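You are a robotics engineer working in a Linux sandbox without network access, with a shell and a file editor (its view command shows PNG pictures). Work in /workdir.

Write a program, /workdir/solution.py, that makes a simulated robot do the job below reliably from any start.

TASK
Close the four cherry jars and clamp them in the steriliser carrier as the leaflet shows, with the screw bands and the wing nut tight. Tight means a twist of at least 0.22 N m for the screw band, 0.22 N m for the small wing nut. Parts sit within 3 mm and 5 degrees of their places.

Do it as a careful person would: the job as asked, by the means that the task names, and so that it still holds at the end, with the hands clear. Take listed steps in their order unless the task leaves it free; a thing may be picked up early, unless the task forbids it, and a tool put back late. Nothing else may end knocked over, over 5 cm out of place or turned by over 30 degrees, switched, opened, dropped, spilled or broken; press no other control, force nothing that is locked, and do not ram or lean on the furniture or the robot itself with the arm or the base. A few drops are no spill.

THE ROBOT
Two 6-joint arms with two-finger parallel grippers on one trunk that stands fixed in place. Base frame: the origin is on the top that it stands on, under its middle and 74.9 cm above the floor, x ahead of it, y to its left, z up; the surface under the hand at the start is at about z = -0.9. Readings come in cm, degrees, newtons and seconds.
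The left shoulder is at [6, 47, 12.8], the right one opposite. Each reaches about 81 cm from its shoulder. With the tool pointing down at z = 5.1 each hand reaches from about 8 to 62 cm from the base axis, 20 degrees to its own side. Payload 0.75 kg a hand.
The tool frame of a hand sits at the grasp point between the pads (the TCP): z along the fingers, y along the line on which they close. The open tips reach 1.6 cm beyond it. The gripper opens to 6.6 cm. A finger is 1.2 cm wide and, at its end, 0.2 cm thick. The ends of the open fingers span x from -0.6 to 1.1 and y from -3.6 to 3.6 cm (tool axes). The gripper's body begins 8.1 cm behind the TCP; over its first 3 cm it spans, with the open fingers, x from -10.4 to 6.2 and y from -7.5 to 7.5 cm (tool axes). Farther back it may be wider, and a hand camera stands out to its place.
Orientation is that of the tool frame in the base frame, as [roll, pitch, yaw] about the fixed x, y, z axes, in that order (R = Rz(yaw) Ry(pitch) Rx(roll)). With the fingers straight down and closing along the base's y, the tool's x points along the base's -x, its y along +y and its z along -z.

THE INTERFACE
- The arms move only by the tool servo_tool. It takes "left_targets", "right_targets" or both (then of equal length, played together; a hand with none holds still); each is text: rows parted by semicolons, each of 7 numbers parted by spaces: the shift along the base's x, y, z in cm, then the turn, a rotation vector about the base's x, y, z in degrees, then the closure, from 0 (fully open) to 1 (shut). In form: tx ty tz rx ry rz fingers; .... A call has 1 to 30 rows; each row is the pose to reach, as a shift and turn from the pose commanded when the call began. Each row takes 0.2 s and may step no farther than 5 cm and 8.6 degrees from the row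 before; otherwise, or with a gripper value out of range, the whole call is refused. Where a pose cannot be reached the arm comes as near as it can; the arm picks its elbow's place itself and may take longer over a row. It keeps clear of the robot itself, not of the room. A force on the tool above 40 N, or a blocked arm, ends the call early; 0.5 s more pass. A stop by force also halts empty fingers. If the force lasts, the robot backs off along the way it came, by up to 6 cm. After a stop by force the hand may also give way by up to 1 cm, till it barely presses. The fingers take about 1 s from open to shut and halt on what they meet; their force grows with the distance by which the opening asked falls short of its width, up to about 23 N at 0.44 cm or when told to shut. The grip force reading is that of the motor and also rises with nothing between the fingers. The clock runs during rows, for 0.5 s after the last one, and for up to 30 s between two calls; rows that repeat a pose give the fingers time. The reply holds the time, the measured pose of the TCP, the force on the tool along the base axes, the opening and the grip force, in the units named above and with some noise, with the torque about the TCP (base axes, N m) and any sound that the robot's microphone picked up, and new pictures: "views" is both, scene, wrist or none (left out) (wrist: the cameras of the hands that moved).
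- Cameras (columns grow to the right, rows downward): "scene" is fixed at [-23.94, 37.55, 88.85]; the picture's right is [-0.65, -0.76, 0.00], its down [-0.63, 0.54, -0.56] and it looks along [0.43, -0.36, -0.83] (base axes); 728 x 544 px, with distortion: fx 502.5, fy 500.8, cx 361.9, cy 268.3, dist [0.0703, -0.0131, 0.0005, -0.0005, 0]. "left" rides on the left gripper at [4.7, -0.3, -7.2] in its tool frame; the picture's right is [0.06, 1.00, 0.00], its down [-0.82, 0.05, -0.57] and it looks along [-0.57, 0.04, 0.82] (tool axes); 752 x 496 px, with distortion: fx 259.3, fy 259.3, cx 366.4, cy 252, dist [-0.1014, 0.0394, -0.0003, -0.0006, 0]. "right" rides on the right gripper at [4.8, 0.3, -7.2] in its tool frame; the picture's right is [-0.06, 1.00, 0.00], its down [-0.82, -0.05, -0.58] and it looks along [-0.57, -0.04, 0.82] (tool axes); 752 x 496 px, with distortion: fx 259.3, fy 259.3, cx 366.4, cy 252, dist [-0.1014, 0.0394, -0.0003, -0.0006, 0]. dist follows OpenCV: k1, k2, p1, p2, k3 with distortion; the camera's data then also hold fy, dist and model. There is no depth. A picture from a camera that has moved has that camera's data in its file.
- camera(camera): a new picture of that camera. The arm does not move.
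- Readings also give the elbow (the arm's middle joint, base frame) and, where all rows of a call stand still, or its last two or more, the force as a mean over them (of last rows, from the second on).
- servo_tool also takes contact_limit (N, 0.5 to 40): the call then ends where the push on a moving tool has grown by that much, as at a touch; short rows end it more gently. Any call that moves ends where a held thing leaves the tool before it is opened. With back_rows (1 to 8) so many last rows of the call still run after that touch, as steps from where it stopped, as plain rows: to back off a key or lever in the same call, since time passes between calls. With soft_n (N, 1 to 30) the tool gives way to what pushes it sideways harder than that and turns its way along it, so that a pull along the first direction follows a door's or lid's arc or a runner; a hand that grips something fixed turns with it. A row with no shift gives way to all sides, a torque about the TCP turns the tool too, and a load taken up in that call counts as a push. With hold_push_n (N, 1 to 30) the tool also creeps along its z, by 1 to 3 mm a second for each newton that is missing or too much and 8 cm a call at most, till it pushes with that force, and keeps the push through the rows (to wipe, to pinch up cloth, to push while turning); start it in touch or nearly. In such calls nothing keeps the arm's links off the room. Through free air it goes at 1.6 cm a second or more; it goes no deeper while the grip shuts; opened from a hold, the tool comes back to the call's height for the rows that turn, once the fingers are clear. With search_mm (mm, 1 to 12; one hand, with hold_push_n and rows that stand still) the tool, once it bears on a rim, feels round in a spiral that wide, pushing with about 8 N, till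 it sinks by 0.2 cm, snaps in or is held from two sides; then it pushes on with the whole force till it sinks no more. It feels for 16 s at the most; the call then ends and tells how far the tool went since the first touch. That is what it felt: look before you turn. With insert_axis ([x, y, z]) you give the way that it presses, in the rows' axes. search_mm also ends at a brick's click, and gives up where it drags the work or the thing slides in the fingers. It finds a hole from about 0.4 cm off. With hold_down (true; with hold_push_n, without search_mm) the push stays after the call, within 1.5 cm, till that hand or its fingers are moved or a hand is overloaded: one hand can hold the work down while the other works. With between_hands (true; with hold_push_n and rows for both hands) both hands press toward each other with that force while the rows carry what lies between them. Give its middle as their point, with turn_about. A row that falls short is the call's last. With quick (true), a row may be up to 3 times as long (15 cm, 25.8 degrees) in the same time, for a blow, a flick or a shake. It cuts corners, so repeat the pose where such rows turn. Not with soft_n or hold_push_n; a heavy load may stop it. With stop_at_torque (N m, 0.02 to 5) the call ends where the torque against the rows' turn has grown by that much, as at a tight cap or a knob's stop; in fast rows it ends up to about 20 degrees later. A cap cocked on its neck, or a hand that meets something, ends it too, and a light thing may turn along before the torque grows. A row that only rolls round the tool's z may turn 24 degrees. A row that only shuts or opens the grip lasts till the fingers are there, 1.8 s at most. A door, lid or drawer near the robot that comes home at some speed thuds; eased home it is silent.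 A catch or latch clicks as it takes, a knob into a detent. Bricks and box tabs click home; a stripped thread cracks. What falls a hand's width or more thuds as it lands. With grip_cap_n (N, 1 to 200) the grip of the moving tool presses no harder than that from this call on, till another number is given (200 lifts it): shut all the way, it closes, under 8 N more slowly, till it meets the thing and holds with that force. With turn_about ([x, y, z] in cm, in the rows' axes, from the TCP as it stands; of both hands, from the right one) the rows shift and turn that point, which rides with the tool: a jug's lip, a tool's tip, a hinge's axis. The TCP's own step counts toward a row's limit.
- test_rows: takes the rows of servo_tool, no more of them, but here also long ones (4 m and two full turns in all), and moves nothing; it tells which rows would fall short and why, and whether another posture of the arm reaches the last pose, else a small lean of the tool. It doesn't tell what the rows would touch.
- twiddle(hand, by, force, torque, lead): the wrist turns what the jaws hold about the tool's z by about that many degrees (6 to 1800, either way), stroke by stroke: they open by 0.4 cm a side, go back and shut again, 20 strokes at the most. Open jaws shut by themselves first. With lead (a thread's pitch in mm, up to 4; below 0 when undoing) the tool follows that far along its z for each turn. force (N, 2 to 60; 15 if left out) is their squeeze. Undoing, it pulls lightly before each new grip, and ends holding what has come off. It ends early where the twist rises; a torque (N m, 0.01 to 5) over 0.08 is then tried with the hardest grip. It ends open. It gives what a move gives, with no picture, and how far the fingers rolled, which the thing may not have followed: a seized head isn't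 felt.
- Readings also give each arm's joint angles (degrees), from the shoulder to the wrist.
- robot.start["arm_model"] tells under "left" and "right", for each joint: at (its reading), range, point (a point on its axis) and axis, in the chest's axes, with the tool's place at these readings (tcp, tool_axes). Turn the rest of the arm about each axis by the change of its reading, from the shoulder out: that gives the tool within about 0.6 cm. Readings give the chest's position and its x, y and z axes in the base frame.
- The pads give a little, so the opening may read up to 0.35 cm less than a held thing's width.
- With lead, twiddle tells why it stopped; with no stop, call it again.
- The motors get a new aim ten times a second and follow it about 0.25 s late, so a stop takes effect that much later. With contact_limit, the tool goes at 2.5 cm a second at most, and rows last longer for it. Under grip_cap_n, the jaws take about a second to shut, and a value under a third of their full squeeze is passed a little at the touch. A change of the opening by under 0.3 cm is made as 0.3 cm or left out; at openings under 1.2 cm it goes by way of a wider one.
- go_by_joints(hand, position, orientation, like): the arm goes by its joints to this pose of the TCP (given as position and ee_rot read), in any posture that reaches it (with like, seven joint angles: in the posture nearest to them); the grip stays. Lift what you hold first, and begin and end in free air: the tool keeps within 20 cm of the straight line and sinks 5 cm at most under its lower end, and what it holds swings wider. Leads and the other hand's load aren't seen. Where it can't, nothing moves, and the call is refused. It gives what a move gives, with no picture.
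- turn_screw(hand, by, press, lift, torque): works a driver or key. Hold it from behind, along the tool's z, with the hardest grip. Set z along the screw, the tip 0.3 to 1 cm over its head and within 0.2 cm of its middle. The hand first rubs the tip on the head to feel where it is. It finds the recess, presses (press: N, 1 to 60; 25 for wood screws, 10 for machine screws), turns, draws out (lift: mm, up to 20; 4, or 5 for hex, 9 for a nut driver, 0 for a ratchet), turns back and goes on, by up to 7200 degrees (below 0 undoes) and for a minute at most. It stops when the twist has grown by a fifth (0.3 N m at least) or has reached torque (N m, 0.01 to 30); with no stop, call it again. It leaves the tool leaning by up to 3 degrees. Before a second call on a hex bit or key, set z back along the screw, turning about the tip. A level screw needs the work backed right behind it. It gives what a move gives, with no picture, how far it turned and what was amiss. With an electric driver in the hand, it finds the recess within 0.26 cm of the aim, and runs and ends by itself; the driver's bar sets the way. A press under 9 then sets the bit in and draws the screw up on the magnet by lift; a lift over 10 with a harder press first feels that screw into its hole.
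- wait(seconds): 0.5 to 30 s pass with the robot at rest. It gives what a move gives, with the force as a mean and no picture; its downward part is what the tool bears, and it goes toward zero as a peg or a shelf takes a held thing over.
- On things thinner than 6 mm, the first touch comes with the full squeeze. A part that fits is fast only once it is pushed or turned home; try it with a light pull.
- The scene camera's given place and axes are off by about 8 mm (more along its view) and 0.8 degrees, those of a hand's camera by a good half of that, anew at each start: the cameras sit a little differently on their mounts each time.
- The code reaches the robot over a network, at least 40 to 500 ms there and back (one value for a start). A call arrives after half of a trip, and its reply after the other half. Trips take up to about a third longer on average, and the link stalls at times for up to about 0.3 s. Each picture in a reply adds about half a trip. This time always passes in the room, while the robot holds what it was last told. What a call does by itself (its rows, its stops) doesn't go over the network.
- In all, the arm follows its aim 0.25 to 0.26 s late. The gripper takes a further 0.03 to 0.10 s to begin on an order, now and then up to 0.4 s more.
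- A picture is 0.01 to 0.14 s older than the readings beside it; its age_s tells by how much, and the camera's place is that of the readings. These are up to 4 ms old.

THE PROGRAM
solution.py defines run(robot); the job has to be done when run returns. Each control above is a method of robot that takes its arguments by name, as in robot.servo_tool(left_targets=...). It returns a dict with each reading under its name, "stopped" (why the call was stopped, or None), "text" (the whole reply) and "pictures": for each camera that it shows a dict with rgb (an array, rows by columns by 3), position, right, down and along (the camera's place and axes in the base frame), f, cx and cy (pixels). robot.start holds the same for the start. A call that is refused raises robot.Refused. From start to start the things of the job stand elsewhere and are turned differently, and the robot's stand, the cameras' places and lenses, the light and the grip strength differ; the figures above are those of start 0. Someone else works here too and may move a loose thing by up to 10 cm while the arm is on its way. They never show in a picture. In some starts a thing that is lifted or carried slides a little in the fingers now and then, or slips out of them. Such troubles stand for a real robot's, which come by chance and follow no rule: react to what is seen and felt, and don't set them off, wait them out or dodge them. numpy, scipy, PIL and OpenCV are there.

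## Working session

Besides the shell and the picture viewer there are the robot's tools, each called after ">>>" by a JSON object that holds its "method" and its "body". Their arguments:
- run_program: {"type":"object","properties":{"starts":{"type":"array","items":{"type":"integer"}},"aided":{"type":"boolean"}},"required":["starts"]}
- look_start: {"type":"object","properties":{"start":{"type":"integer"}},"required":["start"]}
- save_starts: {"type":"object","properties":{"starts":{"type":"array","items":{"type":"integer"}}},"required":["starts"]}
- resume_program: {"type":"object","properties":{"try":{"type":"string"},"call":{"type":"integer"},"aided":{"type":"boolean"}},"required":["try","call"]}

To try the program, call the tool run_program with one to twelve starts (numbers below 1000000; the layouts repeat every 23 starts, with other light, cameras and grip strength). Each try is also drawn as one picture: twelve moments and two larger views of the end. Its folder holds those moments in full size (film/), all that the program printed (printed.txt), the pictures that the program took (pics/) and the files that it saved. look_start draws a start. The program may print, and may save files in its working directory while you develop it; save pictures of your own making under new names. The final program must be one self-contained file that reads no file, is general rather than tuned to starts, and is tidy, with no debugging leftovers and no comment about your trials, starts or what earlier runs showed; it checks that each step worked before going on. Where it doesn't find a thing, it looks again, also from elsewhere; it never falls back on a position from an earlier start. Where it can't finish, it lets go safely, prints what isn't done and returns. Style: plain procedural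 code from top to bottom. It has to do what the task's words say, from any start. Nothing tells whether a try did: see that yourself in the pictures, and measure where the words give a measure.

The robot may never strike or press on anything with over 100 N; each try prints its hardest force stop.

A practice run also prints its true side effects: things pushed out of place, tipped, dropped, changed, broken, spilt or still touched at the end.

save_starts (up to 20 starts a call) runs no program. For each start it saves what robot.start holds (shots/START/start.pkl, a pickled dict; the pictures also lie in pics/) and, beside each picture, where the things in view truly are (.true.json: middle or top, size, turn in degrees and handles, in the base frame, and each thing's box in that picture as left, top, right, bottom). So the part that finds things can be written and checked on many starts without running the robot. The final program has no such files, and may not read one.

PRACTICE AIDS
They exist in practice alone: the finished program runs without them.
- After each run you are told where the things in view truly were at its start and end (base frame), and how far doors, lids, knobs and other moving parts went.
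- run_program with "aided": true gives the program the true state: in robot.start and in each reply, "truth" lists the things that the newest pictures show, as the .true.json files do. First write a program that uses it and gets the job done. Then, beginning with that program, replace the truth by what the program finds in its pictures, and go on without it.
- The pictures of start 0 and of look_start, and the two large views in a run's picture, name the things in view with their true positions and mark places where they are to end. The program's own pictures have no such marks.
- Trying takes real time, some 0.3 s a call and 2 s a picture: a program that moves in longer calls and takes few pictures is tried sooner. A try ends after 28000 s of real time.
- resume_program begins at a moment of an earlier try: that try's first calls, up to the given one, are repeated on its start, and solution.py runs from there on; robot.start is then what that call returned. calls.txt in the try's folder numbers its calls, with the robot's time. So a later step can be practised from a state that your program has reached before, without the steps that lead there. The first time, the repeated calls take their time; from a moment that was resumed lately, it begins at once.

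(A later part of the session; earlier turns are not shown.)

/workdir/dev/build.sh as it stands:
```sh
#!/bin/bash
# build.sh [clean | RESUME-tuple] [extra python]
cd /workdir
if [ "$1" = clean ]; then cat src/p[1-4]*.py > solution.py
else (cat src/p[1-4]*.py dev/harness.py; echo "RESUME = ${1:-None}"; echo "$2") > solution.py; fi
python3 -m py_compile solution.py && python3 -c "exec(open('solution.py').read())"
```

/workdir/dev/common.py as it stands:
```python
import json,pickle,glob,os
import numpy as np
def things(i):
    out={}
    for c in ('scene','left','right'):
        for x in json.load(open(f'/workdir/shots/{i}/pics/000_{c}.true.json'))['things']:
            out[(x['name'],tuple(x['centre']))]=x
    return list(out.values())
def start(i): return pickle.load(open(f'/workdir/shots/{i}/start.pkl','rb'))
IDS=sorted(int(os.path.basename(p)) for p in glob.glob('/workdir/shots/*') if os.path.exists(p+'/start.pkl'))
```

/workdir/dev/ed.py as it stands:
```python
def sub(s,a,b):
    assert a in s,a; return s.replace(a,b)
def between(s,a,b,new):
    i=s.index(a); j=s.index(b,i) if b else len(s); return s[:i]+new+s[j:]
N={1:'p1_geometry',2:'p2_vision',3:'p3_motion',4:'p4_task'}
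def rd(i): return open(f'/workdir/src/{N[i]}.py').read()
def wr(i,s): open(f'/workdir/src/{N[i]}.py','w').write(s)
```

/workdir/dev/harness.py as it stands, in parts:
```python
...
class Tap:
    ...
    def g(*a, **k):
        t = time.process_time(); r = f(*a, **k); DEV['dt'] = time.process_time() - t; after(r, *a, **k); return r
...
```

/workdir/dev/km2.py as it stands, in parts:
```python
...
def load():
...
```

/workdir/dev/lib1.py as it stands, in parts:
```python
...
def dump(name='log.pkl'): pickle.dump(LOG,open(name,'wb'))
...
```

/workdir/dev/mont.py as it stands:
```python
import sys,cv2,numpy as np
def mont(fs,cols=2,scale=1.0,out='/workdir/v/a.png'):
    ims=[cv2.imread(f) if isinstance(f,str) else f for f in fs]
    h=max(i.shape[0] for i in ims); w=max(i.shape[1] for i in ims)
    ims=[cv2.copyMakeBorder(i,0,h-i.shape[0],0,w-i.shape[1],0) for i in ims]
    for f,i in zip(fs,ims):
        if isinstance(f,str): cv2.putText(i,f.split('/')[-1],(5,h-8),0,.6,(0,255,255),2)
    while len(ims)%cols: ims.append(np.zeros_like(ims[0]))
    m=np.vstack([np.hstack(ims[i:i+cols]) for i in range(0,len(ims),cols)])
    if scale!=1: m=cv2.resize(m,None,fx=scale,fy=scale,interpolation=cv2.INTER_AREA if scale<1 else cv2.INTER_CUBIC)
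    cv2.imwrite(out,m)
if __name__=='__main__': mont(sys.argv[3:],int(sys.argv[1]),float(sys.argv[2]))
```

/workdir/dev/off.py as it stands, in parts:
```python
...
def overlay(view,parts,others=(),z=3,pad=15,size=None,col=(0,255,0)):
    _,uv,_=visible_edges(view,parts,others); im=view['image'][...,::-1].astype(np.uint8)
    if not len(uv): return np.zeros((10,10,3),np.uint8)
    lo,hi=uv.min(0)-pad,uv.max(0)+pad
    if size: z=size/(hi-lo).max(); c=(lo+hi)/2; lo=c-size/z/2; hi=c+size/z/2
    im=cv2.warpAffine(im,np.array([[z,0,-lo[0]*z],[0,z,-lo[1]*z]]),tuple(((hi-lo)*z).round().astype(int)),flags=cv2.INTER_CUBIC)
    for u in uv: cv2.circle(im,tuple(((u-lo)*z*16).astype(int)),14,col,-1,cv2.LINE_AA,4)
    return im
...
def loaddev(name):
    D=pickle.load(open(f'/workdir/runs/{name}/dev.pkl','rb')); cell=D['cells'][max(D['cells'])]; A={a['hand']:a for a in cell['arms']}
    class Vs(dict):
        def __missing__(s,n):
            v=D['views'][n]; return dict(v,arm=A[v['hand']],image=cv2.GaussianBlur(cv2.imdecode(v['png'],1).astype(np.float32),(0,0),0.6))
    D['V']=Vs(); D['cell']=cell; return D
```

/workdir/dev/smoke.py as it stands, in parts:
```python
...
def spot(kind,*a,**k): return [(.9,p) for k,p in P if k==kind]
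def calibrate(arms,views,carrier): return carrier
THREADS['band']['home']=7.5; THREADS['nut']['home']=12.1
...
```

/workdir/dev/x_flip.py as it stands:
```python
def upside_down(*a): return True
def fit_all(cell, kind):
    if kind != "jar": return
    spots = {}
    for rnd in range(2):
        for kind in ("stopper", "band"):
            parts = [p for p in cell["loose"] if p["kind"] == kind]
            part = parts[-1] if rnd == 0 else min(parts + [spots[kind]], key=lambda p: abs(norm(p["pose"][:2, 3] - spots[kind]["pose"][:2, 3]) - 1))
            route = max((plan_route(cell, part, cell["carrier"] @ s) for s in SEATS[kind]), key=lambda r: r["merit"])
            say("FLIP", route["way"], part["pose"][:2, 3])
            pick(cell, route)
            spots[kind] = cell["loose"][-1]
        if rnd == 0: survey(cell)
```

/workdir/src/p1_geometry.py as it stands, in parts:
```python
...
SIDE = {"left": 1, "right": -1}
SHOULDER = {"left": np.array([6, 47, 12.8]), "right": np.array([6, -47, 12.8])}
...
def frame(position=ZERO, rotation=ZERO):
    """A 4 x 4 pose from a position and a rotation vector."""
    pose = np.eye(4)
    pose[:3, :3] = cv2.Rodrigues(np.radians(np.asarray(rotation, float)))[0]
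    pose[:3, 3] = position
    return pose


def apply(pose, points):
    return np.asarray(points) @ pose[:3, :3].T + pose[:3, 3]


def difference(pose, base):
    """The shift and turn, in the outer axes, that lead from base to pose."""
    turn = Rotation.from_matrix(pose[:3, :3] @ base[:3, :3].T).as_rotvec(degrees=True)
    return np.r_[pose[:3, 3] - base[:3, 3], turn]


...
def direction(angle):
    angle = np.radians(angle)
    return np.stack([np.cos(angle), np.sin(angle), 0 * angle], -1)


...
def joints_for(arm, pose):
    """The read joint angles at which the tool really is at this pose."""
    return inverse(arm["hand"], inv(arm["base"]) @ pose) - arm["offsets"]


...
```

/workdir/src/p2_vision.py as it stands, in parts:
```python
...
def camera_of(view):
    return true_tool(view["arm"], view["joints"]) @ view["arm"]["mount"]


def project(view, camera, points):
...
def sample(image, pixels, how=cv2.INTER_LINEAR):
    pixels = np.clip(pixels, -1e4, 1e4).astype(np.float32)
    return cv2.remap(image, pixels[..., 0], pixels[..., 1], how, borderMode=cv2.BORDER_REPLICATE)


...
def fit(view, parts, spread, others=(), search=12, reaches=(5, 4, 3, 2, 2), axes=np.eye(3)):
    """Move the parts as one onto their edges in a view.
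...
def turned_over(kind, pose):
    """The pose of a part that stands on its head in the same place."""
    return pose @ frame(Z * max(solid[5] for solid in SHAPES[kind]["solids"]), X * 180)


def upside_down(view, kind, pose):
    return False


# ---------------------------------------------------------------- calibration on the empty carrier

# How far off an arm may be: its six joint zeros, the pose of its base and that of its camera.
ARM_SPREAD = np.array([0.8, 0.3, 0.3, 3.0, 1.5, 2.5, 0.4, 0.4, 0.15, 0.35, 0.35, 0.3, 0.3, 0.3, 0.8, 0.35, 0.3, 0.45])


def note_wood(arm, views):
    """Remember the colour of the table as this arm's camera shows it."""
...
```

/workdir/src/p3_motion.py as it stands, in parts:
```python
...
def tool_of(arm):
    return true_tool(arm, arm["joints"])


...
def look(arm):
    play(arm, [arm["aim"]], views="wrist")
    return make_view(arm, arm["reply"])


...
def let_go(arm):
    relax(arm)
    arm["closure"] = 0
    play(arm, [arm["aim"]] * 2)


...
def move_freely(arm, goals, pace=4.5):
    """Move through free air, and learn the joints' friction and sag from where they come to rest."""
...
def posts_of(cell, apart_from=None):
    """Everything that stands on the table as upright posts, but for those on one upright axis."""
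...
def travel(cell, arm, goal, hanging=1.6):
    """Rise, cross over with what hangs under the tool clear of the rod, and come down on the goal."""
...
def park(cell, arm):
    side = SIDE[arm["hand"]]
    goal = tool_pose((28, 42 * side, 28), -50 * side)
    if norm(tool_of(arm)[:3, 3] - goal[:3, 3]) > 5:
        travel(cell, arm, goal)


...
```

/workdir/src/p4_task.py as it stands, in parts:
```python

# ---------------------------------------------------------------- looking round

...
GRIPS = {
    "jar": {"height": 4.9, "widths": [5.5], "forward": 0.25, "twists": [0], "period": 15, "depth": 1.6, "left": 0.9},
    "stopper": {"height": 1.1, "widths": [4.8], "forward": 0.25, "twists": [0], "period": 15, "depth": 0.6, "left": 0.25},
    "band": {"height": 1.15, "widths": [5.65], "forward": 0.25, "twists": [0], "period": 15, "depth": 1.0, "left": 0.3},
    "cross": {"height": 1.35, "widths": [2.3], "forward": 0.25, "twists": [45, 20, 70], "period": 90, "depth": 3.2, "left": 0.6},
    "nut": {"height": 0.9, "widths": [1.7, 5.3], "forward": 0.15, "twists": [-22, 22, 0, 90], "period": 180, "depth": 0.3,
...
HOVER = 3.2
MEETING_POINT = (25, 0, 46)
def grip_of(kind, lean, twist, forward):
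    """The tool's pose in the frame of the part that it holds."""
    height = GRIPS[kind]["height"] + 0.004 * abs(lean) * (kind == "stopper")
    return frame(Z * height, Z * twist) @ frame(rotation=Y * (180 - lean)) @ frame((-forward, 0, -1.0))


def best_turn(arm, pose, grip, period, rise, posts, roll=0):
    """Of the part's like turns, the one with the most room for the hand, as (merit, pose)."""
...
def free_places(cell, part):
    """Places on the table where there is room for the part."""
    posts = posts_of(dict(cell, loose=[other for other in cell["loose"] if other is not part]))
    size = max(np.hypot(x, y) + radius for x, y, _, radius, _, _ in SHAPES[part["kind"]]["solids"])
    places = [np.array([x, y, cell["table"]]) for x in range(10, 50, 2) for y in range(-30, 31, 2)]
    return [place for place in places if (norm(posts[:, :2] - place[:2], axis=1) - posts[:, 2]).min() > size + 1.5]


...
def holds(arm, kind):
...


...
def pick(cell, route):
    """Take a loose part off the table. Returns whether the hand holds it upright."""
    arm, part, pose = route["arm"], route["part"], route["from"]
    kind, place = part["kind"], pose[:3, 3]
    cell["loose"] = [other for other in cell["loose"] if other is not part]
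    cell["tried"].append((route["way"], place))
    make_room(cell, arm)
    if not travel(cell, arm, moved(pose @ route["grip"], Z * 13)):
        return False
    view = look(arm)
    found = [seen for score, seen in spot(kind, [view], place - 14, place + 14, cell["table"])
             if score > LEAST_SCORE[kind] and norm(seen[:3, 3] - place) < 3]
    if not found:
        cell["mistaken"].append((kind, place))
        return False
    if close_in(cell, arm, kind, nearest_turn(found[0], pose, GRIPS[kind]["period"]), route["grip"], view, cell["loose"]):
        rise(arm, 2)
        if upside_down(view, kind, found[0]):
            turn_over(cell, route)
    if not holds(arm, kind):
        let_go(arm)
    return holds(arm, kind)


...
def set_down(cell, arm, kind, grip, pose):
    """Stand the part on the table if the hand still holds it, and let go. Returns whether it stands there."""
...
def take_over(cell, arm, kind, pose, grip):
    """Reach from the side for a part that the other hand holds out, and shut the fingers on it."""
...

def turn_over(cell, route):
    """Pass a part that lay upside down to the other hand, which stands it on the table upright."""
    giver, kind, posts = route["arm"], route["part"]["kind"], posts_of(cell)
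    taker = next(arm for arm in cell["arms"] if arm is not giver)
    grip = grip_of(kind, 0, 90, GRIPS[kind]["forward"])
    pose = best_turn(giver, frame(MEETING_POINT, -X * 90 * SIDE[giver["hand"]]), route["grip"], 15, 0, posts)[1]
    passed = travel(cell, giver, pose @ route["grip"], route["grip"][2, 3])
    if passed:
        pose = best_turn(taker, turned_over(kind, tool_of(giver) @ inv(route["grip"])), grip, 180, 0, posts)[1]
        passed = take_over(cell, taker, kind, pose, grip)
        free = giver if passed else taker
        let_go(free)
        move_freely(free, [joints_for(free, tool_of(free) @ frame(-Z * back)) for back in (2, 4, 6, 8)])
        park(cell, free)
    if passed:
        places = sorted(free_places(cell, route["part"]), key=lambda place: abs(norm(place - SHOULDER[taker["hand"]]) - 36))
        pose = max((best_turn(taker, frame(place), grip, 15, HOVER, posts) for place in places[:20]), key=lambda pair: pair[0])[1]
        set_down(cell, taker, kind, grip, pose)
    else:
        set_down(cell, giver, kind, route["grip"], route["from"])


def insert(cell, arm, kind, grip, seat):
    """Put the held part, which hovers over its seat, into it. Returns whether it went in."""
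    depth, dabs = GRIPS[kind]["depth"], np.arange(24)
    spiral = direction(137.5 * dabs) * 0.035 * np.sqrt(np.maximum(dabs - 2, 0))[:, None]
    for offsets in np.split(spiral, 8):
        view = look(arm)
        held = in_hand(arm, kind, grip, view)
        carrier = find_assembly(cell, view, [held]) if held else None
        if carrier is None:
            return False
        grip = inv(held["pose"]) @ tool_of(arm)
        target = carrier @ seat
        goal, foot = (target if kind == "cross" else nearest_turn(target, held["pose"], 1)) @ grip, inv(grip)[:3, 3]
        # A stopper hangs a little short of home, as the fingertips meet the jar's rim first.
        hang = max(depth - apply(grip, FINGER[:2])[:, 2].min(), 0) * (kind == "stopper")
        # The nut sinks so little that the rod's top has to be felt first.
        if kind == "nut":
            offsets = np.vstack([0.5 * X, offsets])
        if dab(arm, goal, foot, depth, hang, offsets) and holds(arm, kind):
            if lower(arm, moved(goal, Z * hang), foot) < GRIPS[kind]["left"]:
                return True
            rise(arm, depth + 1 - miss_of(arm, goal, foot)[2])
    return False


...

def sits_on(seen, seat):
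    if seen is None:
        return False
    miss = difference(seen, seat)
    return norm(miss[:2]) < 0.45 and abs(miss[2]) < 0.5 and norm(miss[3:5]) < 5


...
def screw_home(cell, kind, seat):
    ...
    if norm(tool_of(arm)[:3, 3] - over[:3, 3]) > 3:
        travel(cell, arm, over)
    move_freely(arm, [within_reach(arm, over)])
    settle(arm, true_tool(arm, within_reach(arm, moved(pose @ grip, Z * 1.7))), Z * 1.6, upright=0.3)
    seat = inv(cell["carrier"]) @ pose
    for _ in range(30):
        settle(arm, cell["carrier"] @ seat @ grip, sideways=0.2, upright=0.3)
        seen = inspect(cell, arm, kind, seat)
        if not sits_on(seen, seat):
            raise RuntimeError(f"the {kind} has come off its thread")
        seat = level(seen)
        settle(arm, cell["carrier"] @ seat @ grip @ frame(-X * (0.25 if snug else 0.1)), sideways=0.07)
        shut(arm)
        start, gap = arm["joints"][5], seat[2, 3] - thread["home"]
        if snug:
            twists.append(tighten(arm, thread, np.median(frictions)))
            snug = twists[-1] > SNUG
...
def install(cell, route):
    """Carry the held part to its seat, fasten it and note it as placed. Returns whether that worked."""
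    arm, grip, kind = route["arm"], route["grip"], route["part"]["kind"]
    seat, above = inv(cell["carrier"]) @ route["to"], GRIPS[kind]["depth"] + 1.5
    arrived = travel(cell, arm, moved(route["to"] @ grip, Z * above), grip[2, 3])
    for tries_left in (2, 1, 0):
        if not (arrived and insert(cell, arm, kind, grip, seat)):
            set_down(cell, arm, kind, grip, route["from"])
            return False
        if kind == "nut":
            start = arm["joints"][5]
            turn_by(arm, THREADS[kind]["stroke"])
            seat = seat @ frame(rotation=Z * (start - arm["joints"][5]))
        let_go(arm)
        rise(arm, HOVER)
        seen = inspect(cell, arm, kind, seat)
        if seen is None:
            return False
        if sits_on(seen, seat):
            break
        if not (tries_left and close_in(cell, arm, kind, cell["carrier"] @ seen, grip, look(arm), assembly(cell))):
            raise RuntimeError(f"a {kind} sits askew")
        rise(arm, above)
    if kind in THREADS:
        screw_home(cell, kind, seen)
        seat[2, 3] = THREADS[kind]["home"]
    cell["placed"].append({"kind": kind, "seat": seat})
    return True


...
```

```bash
cd /workdir && cat > /tmp/e.py <<'EOF'
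exec(open('/workdir/dev/ed.py').read())
s=rd(4)
s=between(s,'def turn_over','def insert','''def turn_over(cell, route):
    """Pass a part that lay upside down to the other hand, which stands it on the table upright."""
    giver, kind, posts = route["arm"], route["part"]["kind"], posts_of(cell)
    taker = next(arm for arm in cell["arms"] if arm is not giver)
    grip = grip_of(kind, 0, 90, GRIPS[kind]["forward"])
    _, pose = best_turn(giver, frame(MEETING_POINT, -X * 90 * SIDE[giver["hand"]]), route["grip"], 15, 0, posts)
    if not (travel(cell, giver, pose @ route["grip"], route["grip"][2, 3]) and holds(giver, kind)):
        return
    _, pose = best_turn(taker, turned_over(kind, tool_of(giver) @ inv(route["grip"])), grip, 180, 0, posts)
    free, holder = (giver, taker) if take_over(cell, taker, kind, pose, grip) else (taker, giver)
    let_go(free)
    move_freely(free, [joints_for(free, tool_of(free) @ frame(-Z * back)) for back in (2, 4, 6, 8)])
    park(cell, free)
    park(cell, holder)
    grip = grip if holder is taker else route["grip"]
    places = sorted(free_places(cell, route["part"]), key=lambda place: abs(norm(place - SHOULDER[holder["hand"]]) - 36))
    _, pose = max((best_turn(holder, frame(place), grip, 15, HOVER, posts) for place in places[:20]), key=lambda pair: pair[0])
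    set_down(cell, holder, kind, grip, pose)


''')
s=sub(s,'''        if upside_down(view, kind, found[0]):
            turn_over(cell, route)
    if not holds(arm, kind):
        let_go(arm)
    return holds(arm, kind)
''','''        if not upside_down(view, kind, found[0]):
            return True
        turn_over(cell, route)
    set_down(cell, arm, kind, route["grip"], pose)
    return False
''')
wr(4,s)
EOF
python3 /tmp/e.py; dev/build.sh None "$(cat dev/x_flip.py)"; cd dev;  OMP_NUM_THREADS=1 python3 smoke.py 3
```

```text
Done: the jars are closed and clamped.
162 calls 252.3999999999991
```

>>> {"method": "run_program", "body": {"starts": [0,3], "aided": true}}

```text
start 0: the program ran to its end; ended at 394 s after 225 calls; force stops 0; side effects: none; picture: runs/028_start0/film.png
truly, at the start (base frame, cm): small cherry jar middle [27.0, 24.0, 2.7], turned -29.0 degrees; glass stopper middle [9.7, 12.1, 0.0], turned 5.0 degrees; small cherry jar middle [41.2, 42.2, 2.7], turned 117.0 degrees; glass stopper middle [51.5, -11.2, 0.0], turned 162.0 degrees; small cherry jar middle [47.1, 30.8, 2.7], turned 66.0 degrees; glass stopper middle [36.0, -15.7, 0.0], turned -10.0 degrees; small cherry jar middle [6.6, 27.0, 2.7], turned -125.0 degrees; glass stopper middle [28.6, -17.4, 0.0], turned -96.0 degrees; hold-down cross middle [48.3, 14.6, 0.2], turned -48.0 degrees; screw band middle [24.1, -40.5, -0.1], turned -132.0 degrees; screw band middle [5.9, -17.0, -0.1], turned -101.0 degrees; screw band middle [49.7, -2.3, -0.1], turned 10.0 degrees; screw band middle [40.2, -28.8, -0.1], turned -85.0 degrees; small wing nut middle [20.8, 32.8, 0.0], turned 16.0 degrees; steriliser carrier middle [27.3, 3.9, 5.3], turned -87.0 degrees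; leaflet middle [72.1, 3.6, 12.3], turned -85.0 degrees
truly, at the end (base frame, cm): small cherry jar middle [27.0, 24.0, 2.7], turned -29.0 degrees; glass stopper middle [9.7, 12.1, 0.0], turned 5.0 degrees; small cherry jar middle [41.2, 42.2, 2.7], turned 117.0 degrees; glass stopper middle [14.3, -16.4, 0.0], turned 16.0 degrees; small cherry jar middle [47.1, 30.8, 2.7], turned 66.0 degrees; glass stopper middle [36.0, -15.7, 0.0], turned -10.0 degrees; small cherry jar middle [6.6, 27.0, 2.7], turned -125.0 degrees; glass stopper middle [28.6, -17.4, 0.0], turned -96.0 degrees; hold-down cross middle [48.3, 14.6, 0.2], turned -48.0 degrees; screw band middle [24.1, -40.5, -0.1], turned -132.0 degrees; screw band middle [20.6, -22.2, -0.1], turned 49.0 degrees; screw band middle [49.7, -2.3, -0.1], turned 10.0 degrees; screw band middle [40.2, -28.8, -0.1], turned -85.0 degrees; small wing nut middle [20.8, 32.8, 0.0], turned 16.0 degrees
Done: the jars are closed and clamped.

start 3: the program ran to its end; ended at 421 s after 229 calls; force stops 0; side effects: none; picture: runs/028_start3/film.png
truly, at the start (base frame, cm): small cherry jar middle [25.1, 25.2, 2.8], turned -57.0 degrees; glass stopper middle [36.3, -32.9, 0.1], turned -170.0 degrees; small cherry jar middle [34.7, 26.1, 2.8], turned 125.0 degrees; glass stopper middle [10.8, -17.0, 0.1], turned -46.0 degrees; small cherry jar middle [46.8, -4.2, 2.8], turned 49.0 degrees; glass stopper middle [49.7, -13.7, 0.1], turned -113.0 degrees; small cherry jar middle [47.1, 30.7, 2.8], turned -61.0 degrees; glass stopper middle [30.9, -23.7, 0.1], turned -172.0 degrees; hold-down cross middle [52.8, 15.1, 0.3], turned 78.0 degrees; screw band middle [22.0, -23.1, 0.0], turned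 -170.0 degrees; screw band middle [13.2, -27.1, 0.0], turned -92.0 degrees; screw band middle [32.7, -13.5, 0.0], turned 70.0 degrees; screw band middle [50.3, -23.5, 0.0], turned -92.0 degrees; small wing nut middle [8.1, 30.4, 0.1], turned -126.0 degrees; steriliser carrier middle [30.1, 2.4, 5.4], turned -95.0 degrees
truly, at the end (base frame, cm): small cherry jar middle [25.1, 25.2, 2.8], turned -57.0 degrees; glass stopper middle [36.3, -32.9, 0.1], turned -170.0 degrees; small cherry jar middle [34.7, 26.1, 2.8], turned 125.0 degrees; glass stopper middle [10.8, -17.0, 0.1], turned -46.0 degrees; small cherry jar middle [46.8, -4.2, 2.8], turned 49.0 degrees; glass stopper middle [17.9, -10.1, 0.1], turned -114.0 degrees; small cherry jar middle [47.1, 30.7, 2.8], turned -61.0 degrees; glass stopper middle [30.9, -23.7, 0.1], turned -172.0 degrees; hold-down cross middle [52.8, 15.1, 0.3], turned 78.0 degrees; screw band middle [22.0, -23.1, 0.0], turned -170.0 degrees; screw band middle [13.2, -27.1, 0.0], turned -92.0 degrees; screw band middle [32.7, -13.5, 0.0], turned 70.0 degrees; screw band middle [41.8, -27.9, 0.0], turned -94.0 degrees; small wing nut middle [8.1, 30.4, 0.1], turned -126.0 degrees
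Done: the jars are closed and clamped.
```

```bash
cd /workdir; for r in 028_start0 028_start3; do grep -E "FLIP|!!|PARTS|fit .*take_over|take_over>shut 2|LOWER|Error" runs/$r/trace.txt | sed 's/  */ /g; s/pick>turn_over>//' | cut -c1-175; done
```

```text
50 t92 PARTS cpu 12.1 [('leaflet', 62.4, 3.0), ('stopper', 28.2, -17.2), ('stopper', 35.6, -15.6), ('stopper', 9.2, 12.2), ('stopper', 51.0, -11.0), ('cross', 47.8, 14.8), ('j
50 t92 FLIP ('stopper', 'right', 0, 0) [ 51. -11.]
67 t142 fit take_over stopper [24.95 -2.81 47.27] yaw -180 d [ 0.06 -0.56 -0.09 0.19 0. 0. ] share 0.72 TRUE [25.3, -1.5] 44.0 yaw -177.0 tilt 91
69 t144 fit take_over stopper [24.92 -2.44 47.26] yaw -180 d [-0.03 0.37 -0.01 0.18 0. -0.18] share 0.70 TRUE [25.3, -1.5] 44.0 yaw -177.0 tilt 91
71 t147 fit take_over stopper [24.92 -2.28 47.26] yaw -180 d [-0. 0.16 0. 0.35 0. -0.01] share 0.74 TRUE [25.3, -1.5] 44.0 yaw -177.0 tilt 91
73 t149 fit take_over stopper [24.93 -2.18 47.28] yaw -180 d [ 0.01 0.1 0.02 0.35 -0.01 0.29] share 0.89 TRUE [25.3, -1.5] 44.0 yaw -177.0 tilt 91
75 t151 . l turn_over>take_over>shut 2 [24.83 -0.23 48.48] tl [ -0.1 -57.3] q5 75.8 F [-2.3, 3.3, -0.5] Tz -0.06 w 4.82 23.4 
86 t170 LOWER 0.13
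90 t174 FLIP ('band', 'right', 0, 0) [ 5.6 -16.8]
103 t199 fit take_over band [25.11 -2.27 45.17] yaw 180 d [-0.13 -0.39 -0.06 -0.81 0. -0.05] share 0.66 TRUE [25.5, -1.7] 41.9 yaw 179.0 tilt 90
105 t201 fit take_over band [25.13 -2.24 45.18] yaw 179 d [ 0.03 0.02 0.01 0.53 -0.01 -0.29] share 0.68 TRUE [25.5, -1.7] 41.9 yaw 179.0 tilt 90
107 t203 fit take_over band [25.14 -2.25 45.18] yaw 179 d [ 0.01 -0.01 -0. 0.15 0. 0.16] share 0.73 TRUE [25.5, -1.7] 41.9 yaw 179.0 tilt 90
109 t205 fit take_over band [25.14 -2.27 45.2 ] yaw 180 d [-0. -0.02 0.03 -0.07 0. 0.09] share 0.69 TRUE [25.5, -1.7] 41.9 yaw 179.0 tilt 90
111 t208 . l turn_over>take_over>shut 2 [25.12 -0.19 46.32] tl [ -0.8 -57.3] q5 86.6 F [-1.2, 2.5, 0.5] Tz -0.08 w 5.64 23.2 
121 t227 LOWER 0.04
150 t268 PARTS cpu 8.4 [('leaflet', 62.4, 2.8), ('stopper', 28.2, -17.2), ('stopper', 35.6, -15.4), ('stopper', 9.2, 12.2), ('stopper', 36.0, 28.0), ('cross', 47.8, 14.8), ('j
150 t268 FLIP ('stopper', 'left', 0, 0) [36. 28.]
162 t298 fit take_over stopper [25.41 1.95 45.25] yaw 0 d [ 0.26 0.13 0.02 0.06 0. -0.04] share 0.85 TRUE [25.7, 0.7] 41.9 yaw 0.0 tilt 91
165 t302 fit take_over stopper [25.34 2. 45.26] yaw 0 d [-0.07 0.05 0.02 0.14 0. -0.08] share 0.92 TRUE [25.7, 0.7] 41.9 yaw 0.0 tilt 91
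167 t304 fit take_over stopper [25.34 2.03 45.29] yaw 0 d [ 0. 0.03 0.02 0.1 -0. 0.02] share 0.89 TRUE [25.7, 0.7] 41.9 yaw 0.0 tilt 91
169 t306 fit take_over stopper [25.35 2.01 45.29] yaw -0 d [ 0.01 -0.03 0.01 0.26 0.01 -0.21] share 0.79 TRUE [25.7, 0.7] 41.9 yaw 0.0 tilt 91
171 t309 . r turn_over>take_over>shut 2 [25.33 -0.04 46.57] tl [-0.4 57.3] q5 -87.2 F [-2.0, -2.2, 0.3] Tz 0.01 w 4.79 23.0 
181 t328 LOWER -0.00
185 t332 FLIP ('band', 'left', 0, 0) [16. 18.2]
198 t356 fit take_over band [25.58 1.76 45.52] yaw -0 d [ 0.24 0.26 0.15 -0.09 0.01 -0.33] share 0.82 TRUE [25.9, 0.5] 42.1 yaw -4.0 tilt 91
200 t358 fit take_over band [25.56 1.72 45.48] yaw -0 d [-0.02 -0.04 -0.04 -0.71 0. 0.02] share 0.83 TRUE [25.9, 0.5] 42.1 yaw -4.0 tilt 91
202 t360 fit take_over band [25.55 1.68 45.44] yaw -0 d [-0.01 -0.03 -0.04 -0.53 0. -0.21] share 0.79 TRUE [25.9, 0.5] 42.1 yaw -4.0 tilt 91
204 t362 fit take_over band [25.49 1.66 45.47] yaw 0 d [-0.05 -0.02 0.03 0.33 0. 0.63] share 0.75 TRUE [25.9, 0.5] 42.1 yaw -4.0 tilt 91
206 t365 . r turn_over>take_over>shut 2 [25.53 -0.29 46.71] tl [ 0.4 57.3] q5 -82.1 F [-2.4, -3.1, -0.5] Tz 0.03 w 5.64 23.1 
216 t384 LOWER 0.04
50 t96 PARTS cpu 11.9 [('leaflet', 66.6, -2.2), ('stopper', 31.0, -23.8), ('stopper', 36.4, -33.0), ('stopper', 11.0, -17.2), ('stopper', 49.8, -13.8), ('cross', 53.0, 14.8), 
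50 t96 FLIP ('stopper', 'right', 0, 0) [ 49.8 -13.8]
65 t146 fit take_over stopper [24.89 -2.38 46.55] yaw -0 d [-0.02 -0.13 -0.03 0.17 -0. -0.02] share 0.85 TRUE [24.6, -1.4] 43.8 yaw 180.0 tilt 90
67 t148 fit take_over stopper [24.91 -2.43 46.49] yaw -0 d [ 0.02 -0.05 -0.07 0.01 -0. 0.16] share 0.85 TRUE [24.6, -1.4] 43.8 yaw 180.0 tilt 90
69 t151 fit take_over stopper [24.84 -2.5 46.59] yaw -1 d [-0.07 -0.06 0.11 -0.06 0. -0.28] share 0.66 TRUE [24.6, -1.4] 43.8 yaw 180.0 tilt 90
71 t153 fit take_over stopper [24.88 -2.4 46.49] yaw -0 d [ 0.04 0.1 -0.1 -0.05 -0. 0.19] share 0.96 TRUE [24.6, -1.4] 43.8 yaw 180.0 tilt 90
73 t155 . l turn_over>take_over>shut 2 [24.97 -0.43 47.23] tl [ -0.3 -57.3] q5 -83.6 F [-1.3, 2.6, 0.4] Tz -0.07 w 4.78 29.0 
83 t177 LOWER 0.09
87 t181 FLIP ('band', 'right', 0, 0) [ 50.2 -23.8]
104 t212 fit take_over band [24.97 -2.15 46.39] yaw -0 d [-0.12 -0.32 -0.01 0.27 -0. 0.03] share 0.60 TRUE [24.7, -1.2] 42.7 yaw 180.0 tilt 90
106 t214 fit take_over band [24.94 -2.17 46.36] yaw -0 d [-0.03 -0.03 -0.03 -0.13 -0. -0. ] share 0.73 TRUE [24.7, -1.2] 42.7 yaw 180.0 tilt 90
108 t217 fit take_over band [24.96 -2.17 46.35] yaw -0 d [ 0.01 0. -0.01 0.05 -0. 0.04] share 0.64 TRUE [24.7, -1.2] 42.7 yaw 180.0 tilt 90
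110 t219 fit take_over band [24.94 -2.16 46.35] yaw -0 d [-0.02 0.01 0.01 -0.15 0. -0.19] share 0.69 TRUE [24.7, -1.2] 42.7 yaw 180.0 tilt 90
112 t221 . l turn_over>take_over>shut 2 [25.03 -0.01 46.97] tl [ 0.1 -57.3] q5 -82.4 F [-1.0, 1.7, -1.0] Tz -0.07 w 5.63 29.2 
122 t243 LOWER 0.09
151 t285 PARTS cpu 8.4 [('leaflet', 66.6, -2.0), ('stopper', 31.0, -23.8), ('stopper', 36.4, -33.0), ('stopper', 11.0, -17.2), ('stopper', 14.0, 14.2), ('cross', 53.0, 14.8), 
151 t285 FLIP ('stopper', 'left', 0, 0) [14. 14.2]
164 t319 fit take_over stopper [24.99 1.64 45.34] yaw -0 d [ 0.07 0.1 0.09 0.06 0. -0.07] share 0.94 
166 t322 fit take_over stopper [24.99 1.61 45.34] yaw -0 d [-0.01 -0.03 -0. 0.07 0. -0.06] share 0.91 
168 t324 fit take_over stopper [24.98 1.58 45.34] yaw -0 d [-0. -0.03 0.01 0.21 -0. 0.09] share 0.89 
170 t326 fit take_over stopper [24.99 1.58 45.38] yaw -0 d [ 0. 0. 0.03 0.34 -0. -0.04] share 0.77 
172 t329 . r turn_over>take_over>shut 2 [25.01 -0.52 46.43] tl [ 0.4 57.3] q5 -83.5 F [0.0, -1.7, -0.7] Tz 0.11 w 4.78 28.5 
182 t349 LOWER 0.02
186 t352 FLIP ('band', 'left', 0, 0) [12. 22.]
201 t380 fit take_over band [25.03 1.81 45.35] yaw 0 d [ 0.13 0.34 0.16 0.41 -0. 0.07] share 0.81 TRUE [24.8, 0.8] 41.2 yaw 1.0 tilt 91
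204 t383 fit take_over band [25.07 1.66 45.28] yaw -0 d [ 0.03 -0.15 -0.07 -1.07 0. -0.4 ] share 0.79 TRUE [24.8, 0.8] 41.2 yaw 1.0 tilt 91
206 t386 fit take_over band [25.05 1.66 45.29] yaw -0 d [-0.02 0. 0.01 0.15 0. -0.2 ] share 0.69 TRUE [24.8, 0.8] 41.2 yaw 1.0 tilt 91
208 t388 fit take_over band [25.04 1.62 45.28] yaw -0 d [-0.01 -0.04 -0. 0.21 -0. 0.06] share 0.74 TRUE [24.8, 0.8] 41.2 yaw 1.0 tilt 91
210 t391 . r turn_over>take_over>shut 2 [25. -0.49 46.33] tl [ 0.6 57.3] q5 -80.8 F [-0.5, 0.5, -0.5] Tz -0.15 w 5.63 28.4 
220 t410 LOWER 0.05
```

```bash
cd /workdir/dev && export OMP_NUM_THREADS=1 && cat > t22.py <<'EOF'
from off import *
import glob
S=[]
for d in sorted(glob.glob('/workdir/runs/02[78]_*')):
    D=loaddev(d.split('/')[-1]); F=D['fits']; L={l[0]:l for l in D['log']}
    for i,f in enumerate(F):
        k=f['parts'][0]['kind']
        if 'close_in' in f['where'] and k in('stopper','band') and 'travel' in L[f['n']-1][2] and i+2<len(F) and 'close_in' in F[i+2]['where']:
            tr=[t for t in D['views'][f['n']]['truth'] if k in t['name']]; t=min(tr,key=lambda t:norm(t['centre']-f['pose'][:3,3]))
            S.append(dict(run=d[-11:],kind=k,inv=t['tilt']>90,views=[dict(D['V'][g['n']],png=None,image=D['V'][g['n']]['image'].round().astype(np.uint8)) for g in F[i:i+3]],poses=[g['pose'] for g in F[i:i+3]],guess=f['parts'][0]['pose']))
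pickle.dump(S,open('/tmp/S.pkl','wb'))
ims=[]
for s in S:
    if '028' in s['run']:
        for v,p in list(zip(s['views'],s['poses']))[:2]: ims.append(overlay(dict(v,image=v['image'].astype(np.float32)),[dict(kind=s['kind'],pose=p)],size=250,pad=8))
mont(ims,4)
EOF
python3 t22.py
```

```text
Traceback (most recent call last):
  File "/workdir/dev/t22.py", line 9, in <module>
    tr=[t for t in D['views'][f['n']]['truth'] if k in t['name']]; t=min(tr,key=lambda t:norm(t['centre']-f['pose'][:3,3]))
                                                                     ~~~^^^^^^^^^^^^^^^^^^^^^^^^^^^^^^^^^^^^^^^^^^^^^^^^^^^
ValueError: min() iterable argument is empty
```

View /workdir/v/a.png

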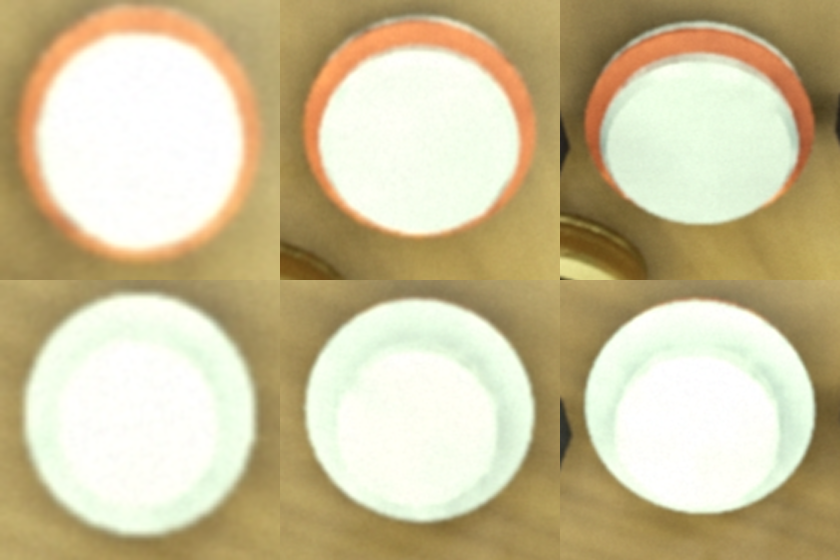

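```bash
cd /workdir/dev && export OMP_NUM_THREADS=1 && sed -i "s/t=min(tr,key=lambda t:norm(t\['centre'\]-f\['pose'\]\[:3,3\]))/t=min(tr,key=lambda t:norm(t['centre']-f['pose'][:3,3]),default=dict(tilt=180*('028' in d and f['n']>150)))/" t22.py && python3 t22.py
```

```text
(no output)
```

View /workdir/v/a.png

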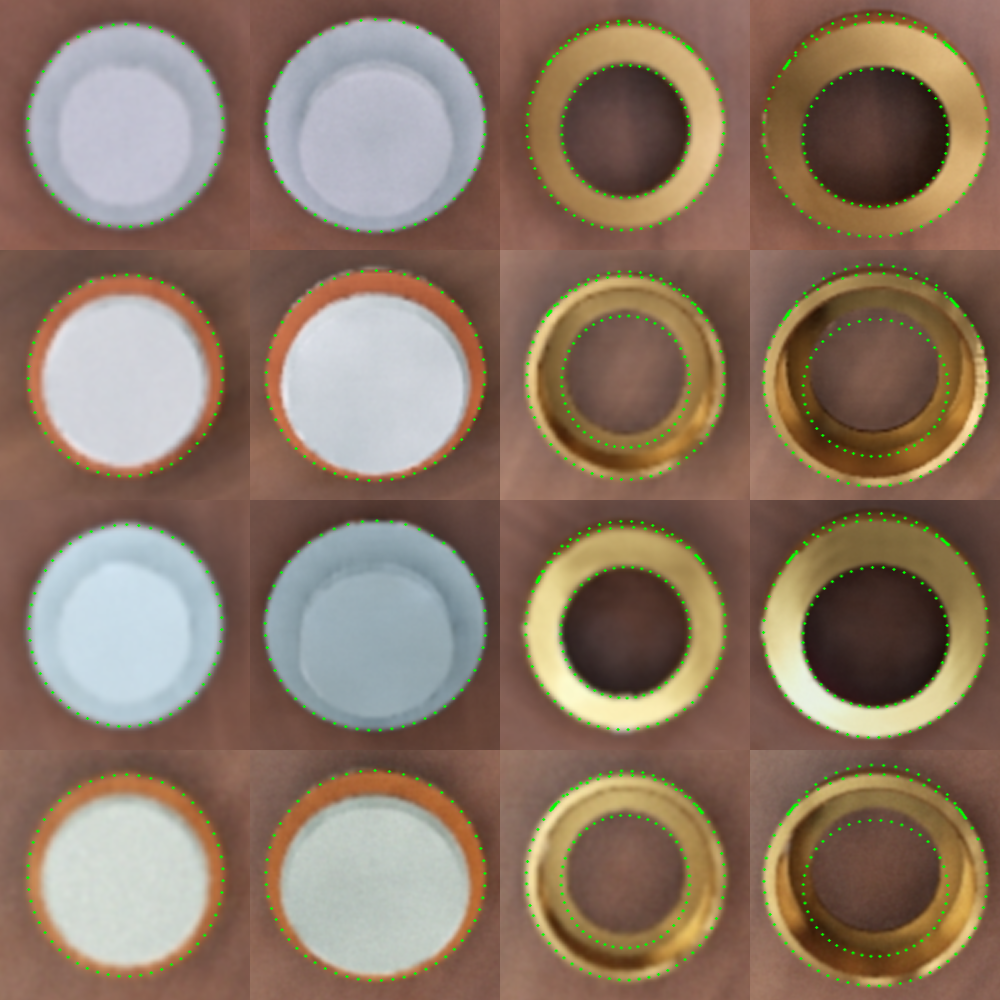

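```bash
cd /workdir/dev && export OMP_NUM_THREADS=1 && cat > t23.py <<'EOF'
from off import *
S=pickle.load(open('/tmp/S.pkl','rb')); R={}
def feat(v,kind,pose):
    if kind=='stopper':
        px=project(v,camera_of(v),apply(pose,direction(np.arange(0,360,10))*np.array([2.3,1.0])[:,None,None]+1.25*Z))
        red,_,blue=np.log(sample(v['image'],px)+10).T
        rim,mid=np.median(red-blue,0); return rim-mid,0
    a,b=[fit(v,[dict(kind=kind,pose=p)],[.2,.2,.2,.5,.5,.5])[1] for p in (pose,turned_over(kind,pose))]
    return b-a,a
for s in S:
    for j in (1,2):
        v=s['views'][j]; v=dict(v,image=v['image'].astype(np.float32))
        R.setdefault((s['kind'],j,s['inv']),[]).append(feat(v,s['kind'],s['poses'][j]))
for st in (0,3):
    D=loaddev('028_start%d'%st); done=set()
    for f in D['fits']:
        if 'set_down>in_hand' in f['where'] and f['n'] not in done:
            done.add(f['n']); k=f['parts'][0]['kind']; R.setdefault((k,9,f['n']<150),[]).append(feat(D['V'][f['n']],k,f['parts'][0]['pose']))
for k in sorted(R): r=np.array(R[k]); print(k,len(r),r.min(0),np.median(r,0),r.max(0))
for st in (0,3):
    D=loaddev('028_start%d'%st); L={l[0]:l for l in D['log']}
    V=[D['V'][n] for n in D['views'] if 'survey' in L[n][2]]
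    for k in ('stopper','band'): print(k,[(round(s,2),*p[:2,3].round()) for s,p in spot(k,V,(-12,-55),(84,60),D['cell']['table'])[:7]])
for s in S:
    if s['inv']:
        v=s['views'][0]; v=dict(v,image=v['image'].astype(np.float32)); p=s['poses'][0][:3,3]; print(s['kind'],[round(a,2) for a,_ in spot(s['kind'],[v],p-4,p+4,p[2])[:1]],end=' ')
EOF
python3 t23.py
```

```text
('band', 1, False) 54 [-0.43  0.63] [-0.27  0.81] [-0.11  0.93]
('band', 1, True) 2 [0.2  0.67] [0.23 0.67] [0.27 0.67]
('band', 2, False) 54 [-0.48  0.55] [-0.31  0.81] [-0.04  0.91]
('band', 2, True) 2 [0.24 0.6 ] [0.29 0.62] [0.34 0.65]
('band', 9, False) 2 [-0.38  0.85] [-0.35  0.87] [-0.32  0.9 ]
('band', 9, True) 2 [0.17 0.5 ] [0.18 0.56] [0.19 0.62]
('stopper', 1, False) 60 [-0.04  0.  ] [-0.01  0.  ] [0.01 0.  ]
('stopper', 1, True) 5 [0.76 0.  ] [0.83 0.  ] [1.04 0.  ]
('stopper', 2, False) 60 [-0.05  0.  ] [-0.01  0.  ] [0.02 0.  ]
('stopper', 2, True) 5 [0.86 0.  ] [0.92 0.  ] [1.08 0.  ]
('stopper', 9, False) 2 [-0.03  0.  ] [-0.02  0.  ] [-0.01  0.  ]
('stopper', 9, True) 2 [0.91 0.  ] [1. 0.] [1.1 0. ]
stopper [(0.97, 28.0, -17.0), (0.97, 36.0, -15.0), (0.96, 9.0, 12.0), (0.77, 36.0, 28.0), (0.43, 14.0, 38.0), (0.42, 65.0, -16.0), (0.41, 14.0, -38.0)]
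band [(0.93, 24.0, -40.0), (0.91, 40.0, -28.0), (0.88, 49.0, -2.0), (0.8, 16.0, 18.0), (0.12, 19.0, 56.0), (0.12, 69.0, -12.0), (0.11, 15.0, 56.0)]
stopper [(0.98, 31.0, -24.0), (0.98, 36.0, -33.0), (0.97, 11.0, -17.0), (0.78, 14.0, 14.0), (0.41, 15.0, 38.0), (0.41, 15.0, -38.0), (0.41, 67.0, -21.0)]
band [(0.93, 22.0, -23.0), (0.85, 33.0, -14.0), (0.79, 13.0, -27.0), (0.73, 12.0, 22.0), (0.43, 14.0, 14.0), (0.14, -3.0, 20.0), (0.12, 72.0, -18.0)]
stopper [0.8] stopper [0.81] stopper [0.8] stopper [0.81] band [0.86] stopper [0.8] band [0.87] 
```

```bash
cd /workdir && cat > /tmp/e.py <<'EOF'
exec(open('/workdir/dev/ed.py').read())
s=rd(2)
s=sub(s,'''def upside_down(view, kind, pose):
    return False
''','''def upside_down(view, kind, pose):
    """Whether a stopper shows its orange rubber ring, or a band its hole at the bottom."""
    if kind == "stopper":
        rings = direction(np.arange(0, 360, 10))[:, None] * [[2.3], [1.0]] + 1.25 * Z
        colours = np.log(sample(view["image"], project(view, camera_of(view), apply(pose, rings))) + 10)
        rim, middle = np.median(colours @ (1, 0, -1), 0)
        return rim > middle + 0.4
    upright, inverted = (fit(view, [{"kind": kind, "pose": guess}], [0.2, 0.2, 0.2, 0.5, 0.5, 0.5])[1]
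                         for guess in (pose, turned_over(kind, pose)))
    return inverted > upright + 0.08
''')
wr(2,s)
s=rd(4)
s=sub(s,'''        if not upside_down(view, kind, found[0]):
''','''        if kind not in ("stopper", "band") or not upside_down(look(arm), kind, tool_of(arm) @ inv(route["grip"])):
''')
wr(4,s)
EOF
python3 /tmp/e.py; cat > dev/fin.py <<'EOF'
import pickle,glob,sys,numpy as np
for d in sorted(glob.glob('/workdir/runs/%s_*'%sys.argv[1]),key=lambda d:int(d.split('start')[1])):
    D=pickle.load(open(d+'/dev.pkl','rb')); ns=sorted(D['views']); tr=D['views'][ns[-1]]['truth']
    c0=[t for n in ns for t in D['views'][n]['truth'] if 'carrier' in t['name']][0]
    c=[t for t in tr if 'carrier' in t['name']]
    if not c: continue
    c=c[0]; a=np.radians(c['yaw']); R=np.array([[np.cos(a),np.sin(a)],[-np.sin(a),np.cos(a)]]); o=[]
    for k in ('jar','stopper','band','cross','nut'):
        e=[]
        for t in tr:
            p=R@(np.array(t['centre'][:2])-c['centre'][:2])
            if k in t['name'] and np.hypot(*p)<9: e.append((np.hypot(*(abs(p)-4.2*(k not in('cross','nut')))),t['centre'][2]-c['foot_top_z'][0],t['tilt'],(t['yaw']-c['yaw'])%90-45))
        if e: e=np.array(e); o.append('%s%d %.2f z%.1f-%.1f t%d'%(k[0],len(e),e[:,0].max(),e[:,1].min(),e[:,1].max(),e[:,2].max())+(' yaw %d'%e[0,3] if k=='cross' else ''))
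    print(d.split('_')[-1],'car moved %.1f %d|'%(np.hypot(*(np.array(c['centre'])-c0['centre'])[:2]),c['yaw']-c0['yaw']),' | '.join(o))
EOF
python3 dev/fin.py 027
```

```text
start0 car moved 0.0 0| j4 0.15 z4.4-4.4 t0 | s4 0.15 z8.3-8.3 t0 | b4 0.15 z7.8-7.8 t0
start1 car moved 0.1 -1| j4 0.15 z4.4-4.4 t0 | s4 0.15 z8.1-8.3 t180 | b4 0.15 z7.8-8.4 t0
start2 car moved 0.1 0| j4 0.17 z4.4-4.4 t0 | s4 0.17 z8.3-8.3 t0 | b4 0.17 z7.9-7.9 t0 | c1 0.10 z10.4-10.4 t0 yaw 1 | n1 0.00 z12.4-12.4 t0
start3 car moved 0.1 0| j4 0.15 z4.4-4.4 t0 | s4 0.15 z8.3-8.3 t0 | b4 0.15 z7.8-7.8 t0 | c1 0.14 z10.4-10.4 t0 yaw 0 | n1 0.00 z12.4-12.4 t0
start4 car moved 0.1 0| j4 0.17 z4.4-4.4 t0 | s4 0.17 z8.3-8.3 t0 | b4 0.17 z7.8-7.8 t0 | c1 0.14 z10.4-10.4 t0 yaw 0 | n1 0.00 z12.4-12.4 t0
start7 car moved 0.1 -1| j4 0.19 z4.4-4.4 t0 | s4 0.10 z8.4-8.4 t0 | b4 0.19 z7.9-7.9 t0 | c1 0.10 z10.4-10.4 t0 yaw 0 | n1 0.00 z12.4-12.4 t0
start8 car moved 0.1 0| j4 0.19 z4.4-4.4 t0 | s4 0.19 z8.4-8.4 t0 | b4 0.19 z7.9-7.9 t0 | c1 0.10 z10.4-10.4 t0 yaw 0 | n1 0.00 z12.4-12.4 t0
start10 car moved 0.1 0| j4 0.16 z4.3-4.3 t0 | s4 0.13 z8.3-8.3 t0 | b4 0.16 z7.8-7.8 t0 | c1 0.10 z10.3-10.3 t0 yaw -1 | n1 0.00 z12.3-12.3 t0
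start11 car moved 0.1 0| j4 0.21 z4.4-4.4 t0 | s4 0.15 z8.3-8.3 t0 | b4 0.21 z7.8-7.8 t0
start12 car moved 0.0 0| j4 0.16 z4.4-4.4 t0 | s4 0.18 z8.3-8.3 t0 | b4 0.16 z7.8-7.8 t0 | c1 0.14 z10.4-10.4 t0 yaw 0 | n1 0.00 z12.4-12.4 t0
start13 car moved 0.1 0| j4 0.18 z4.3-4.3 t0 | s4 0.16 z8.3-8.3 t0 | b4 0.18 z7.8-7.8 t0 | c1 0.10 z10.3-10.3 t0 yaw -1 | n1 0.00 z12.3-12.3 t0
```

```bash
cd /workdir && cat > /tmp/e.py <<'EOF'
exec(open('/workdir/dev/ed.py').read())
s=rd(4)
s=between(s,'def sits_on','# ---------------------','''def sits_on(kind, seen, seat):
    miss = difference(seen, seat)
    return norm(miss[:2]) < 0.45 and abs(miss[2]) < 0.5 and norm(miss[3:5]) < 5 and (kind != "cross" or abs(miss[5]) < 3.5)


''')
s=sub(s,'        if not sits_on(seen, seat):','        if seen is None or not sits_on(kind, seen, seat):')
s=sub(s,'if sits_on(seen, seat):','if sits_on(kind, seen, seat):')
wr(4,s)
EOF
python3 /tmp/e.py; dev/build.sh None; cd dev; sed -i 's/^def calibrate(arms,views,carrier): return carrier/&\ndef upside_down(*a): return False/' smoke.py; export OMP_NUM_THREADS=1; python3 smoke.py 3; python3 smoke.py 4 0.1;  python3 smoke.py 7 0.3
```

```text
Done: the jars are closed and clamped.
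507 calls 653.8000000000058
Done: the jars are closed and clamped.
941 calls 1252.400000000006
Not done, as a jar could not be put in its place. Still to be fitted: 2 x jar, 4 x stopper, 4 x band, 1 x cross, 1 x nut
461 calls 642.0000000000067
```

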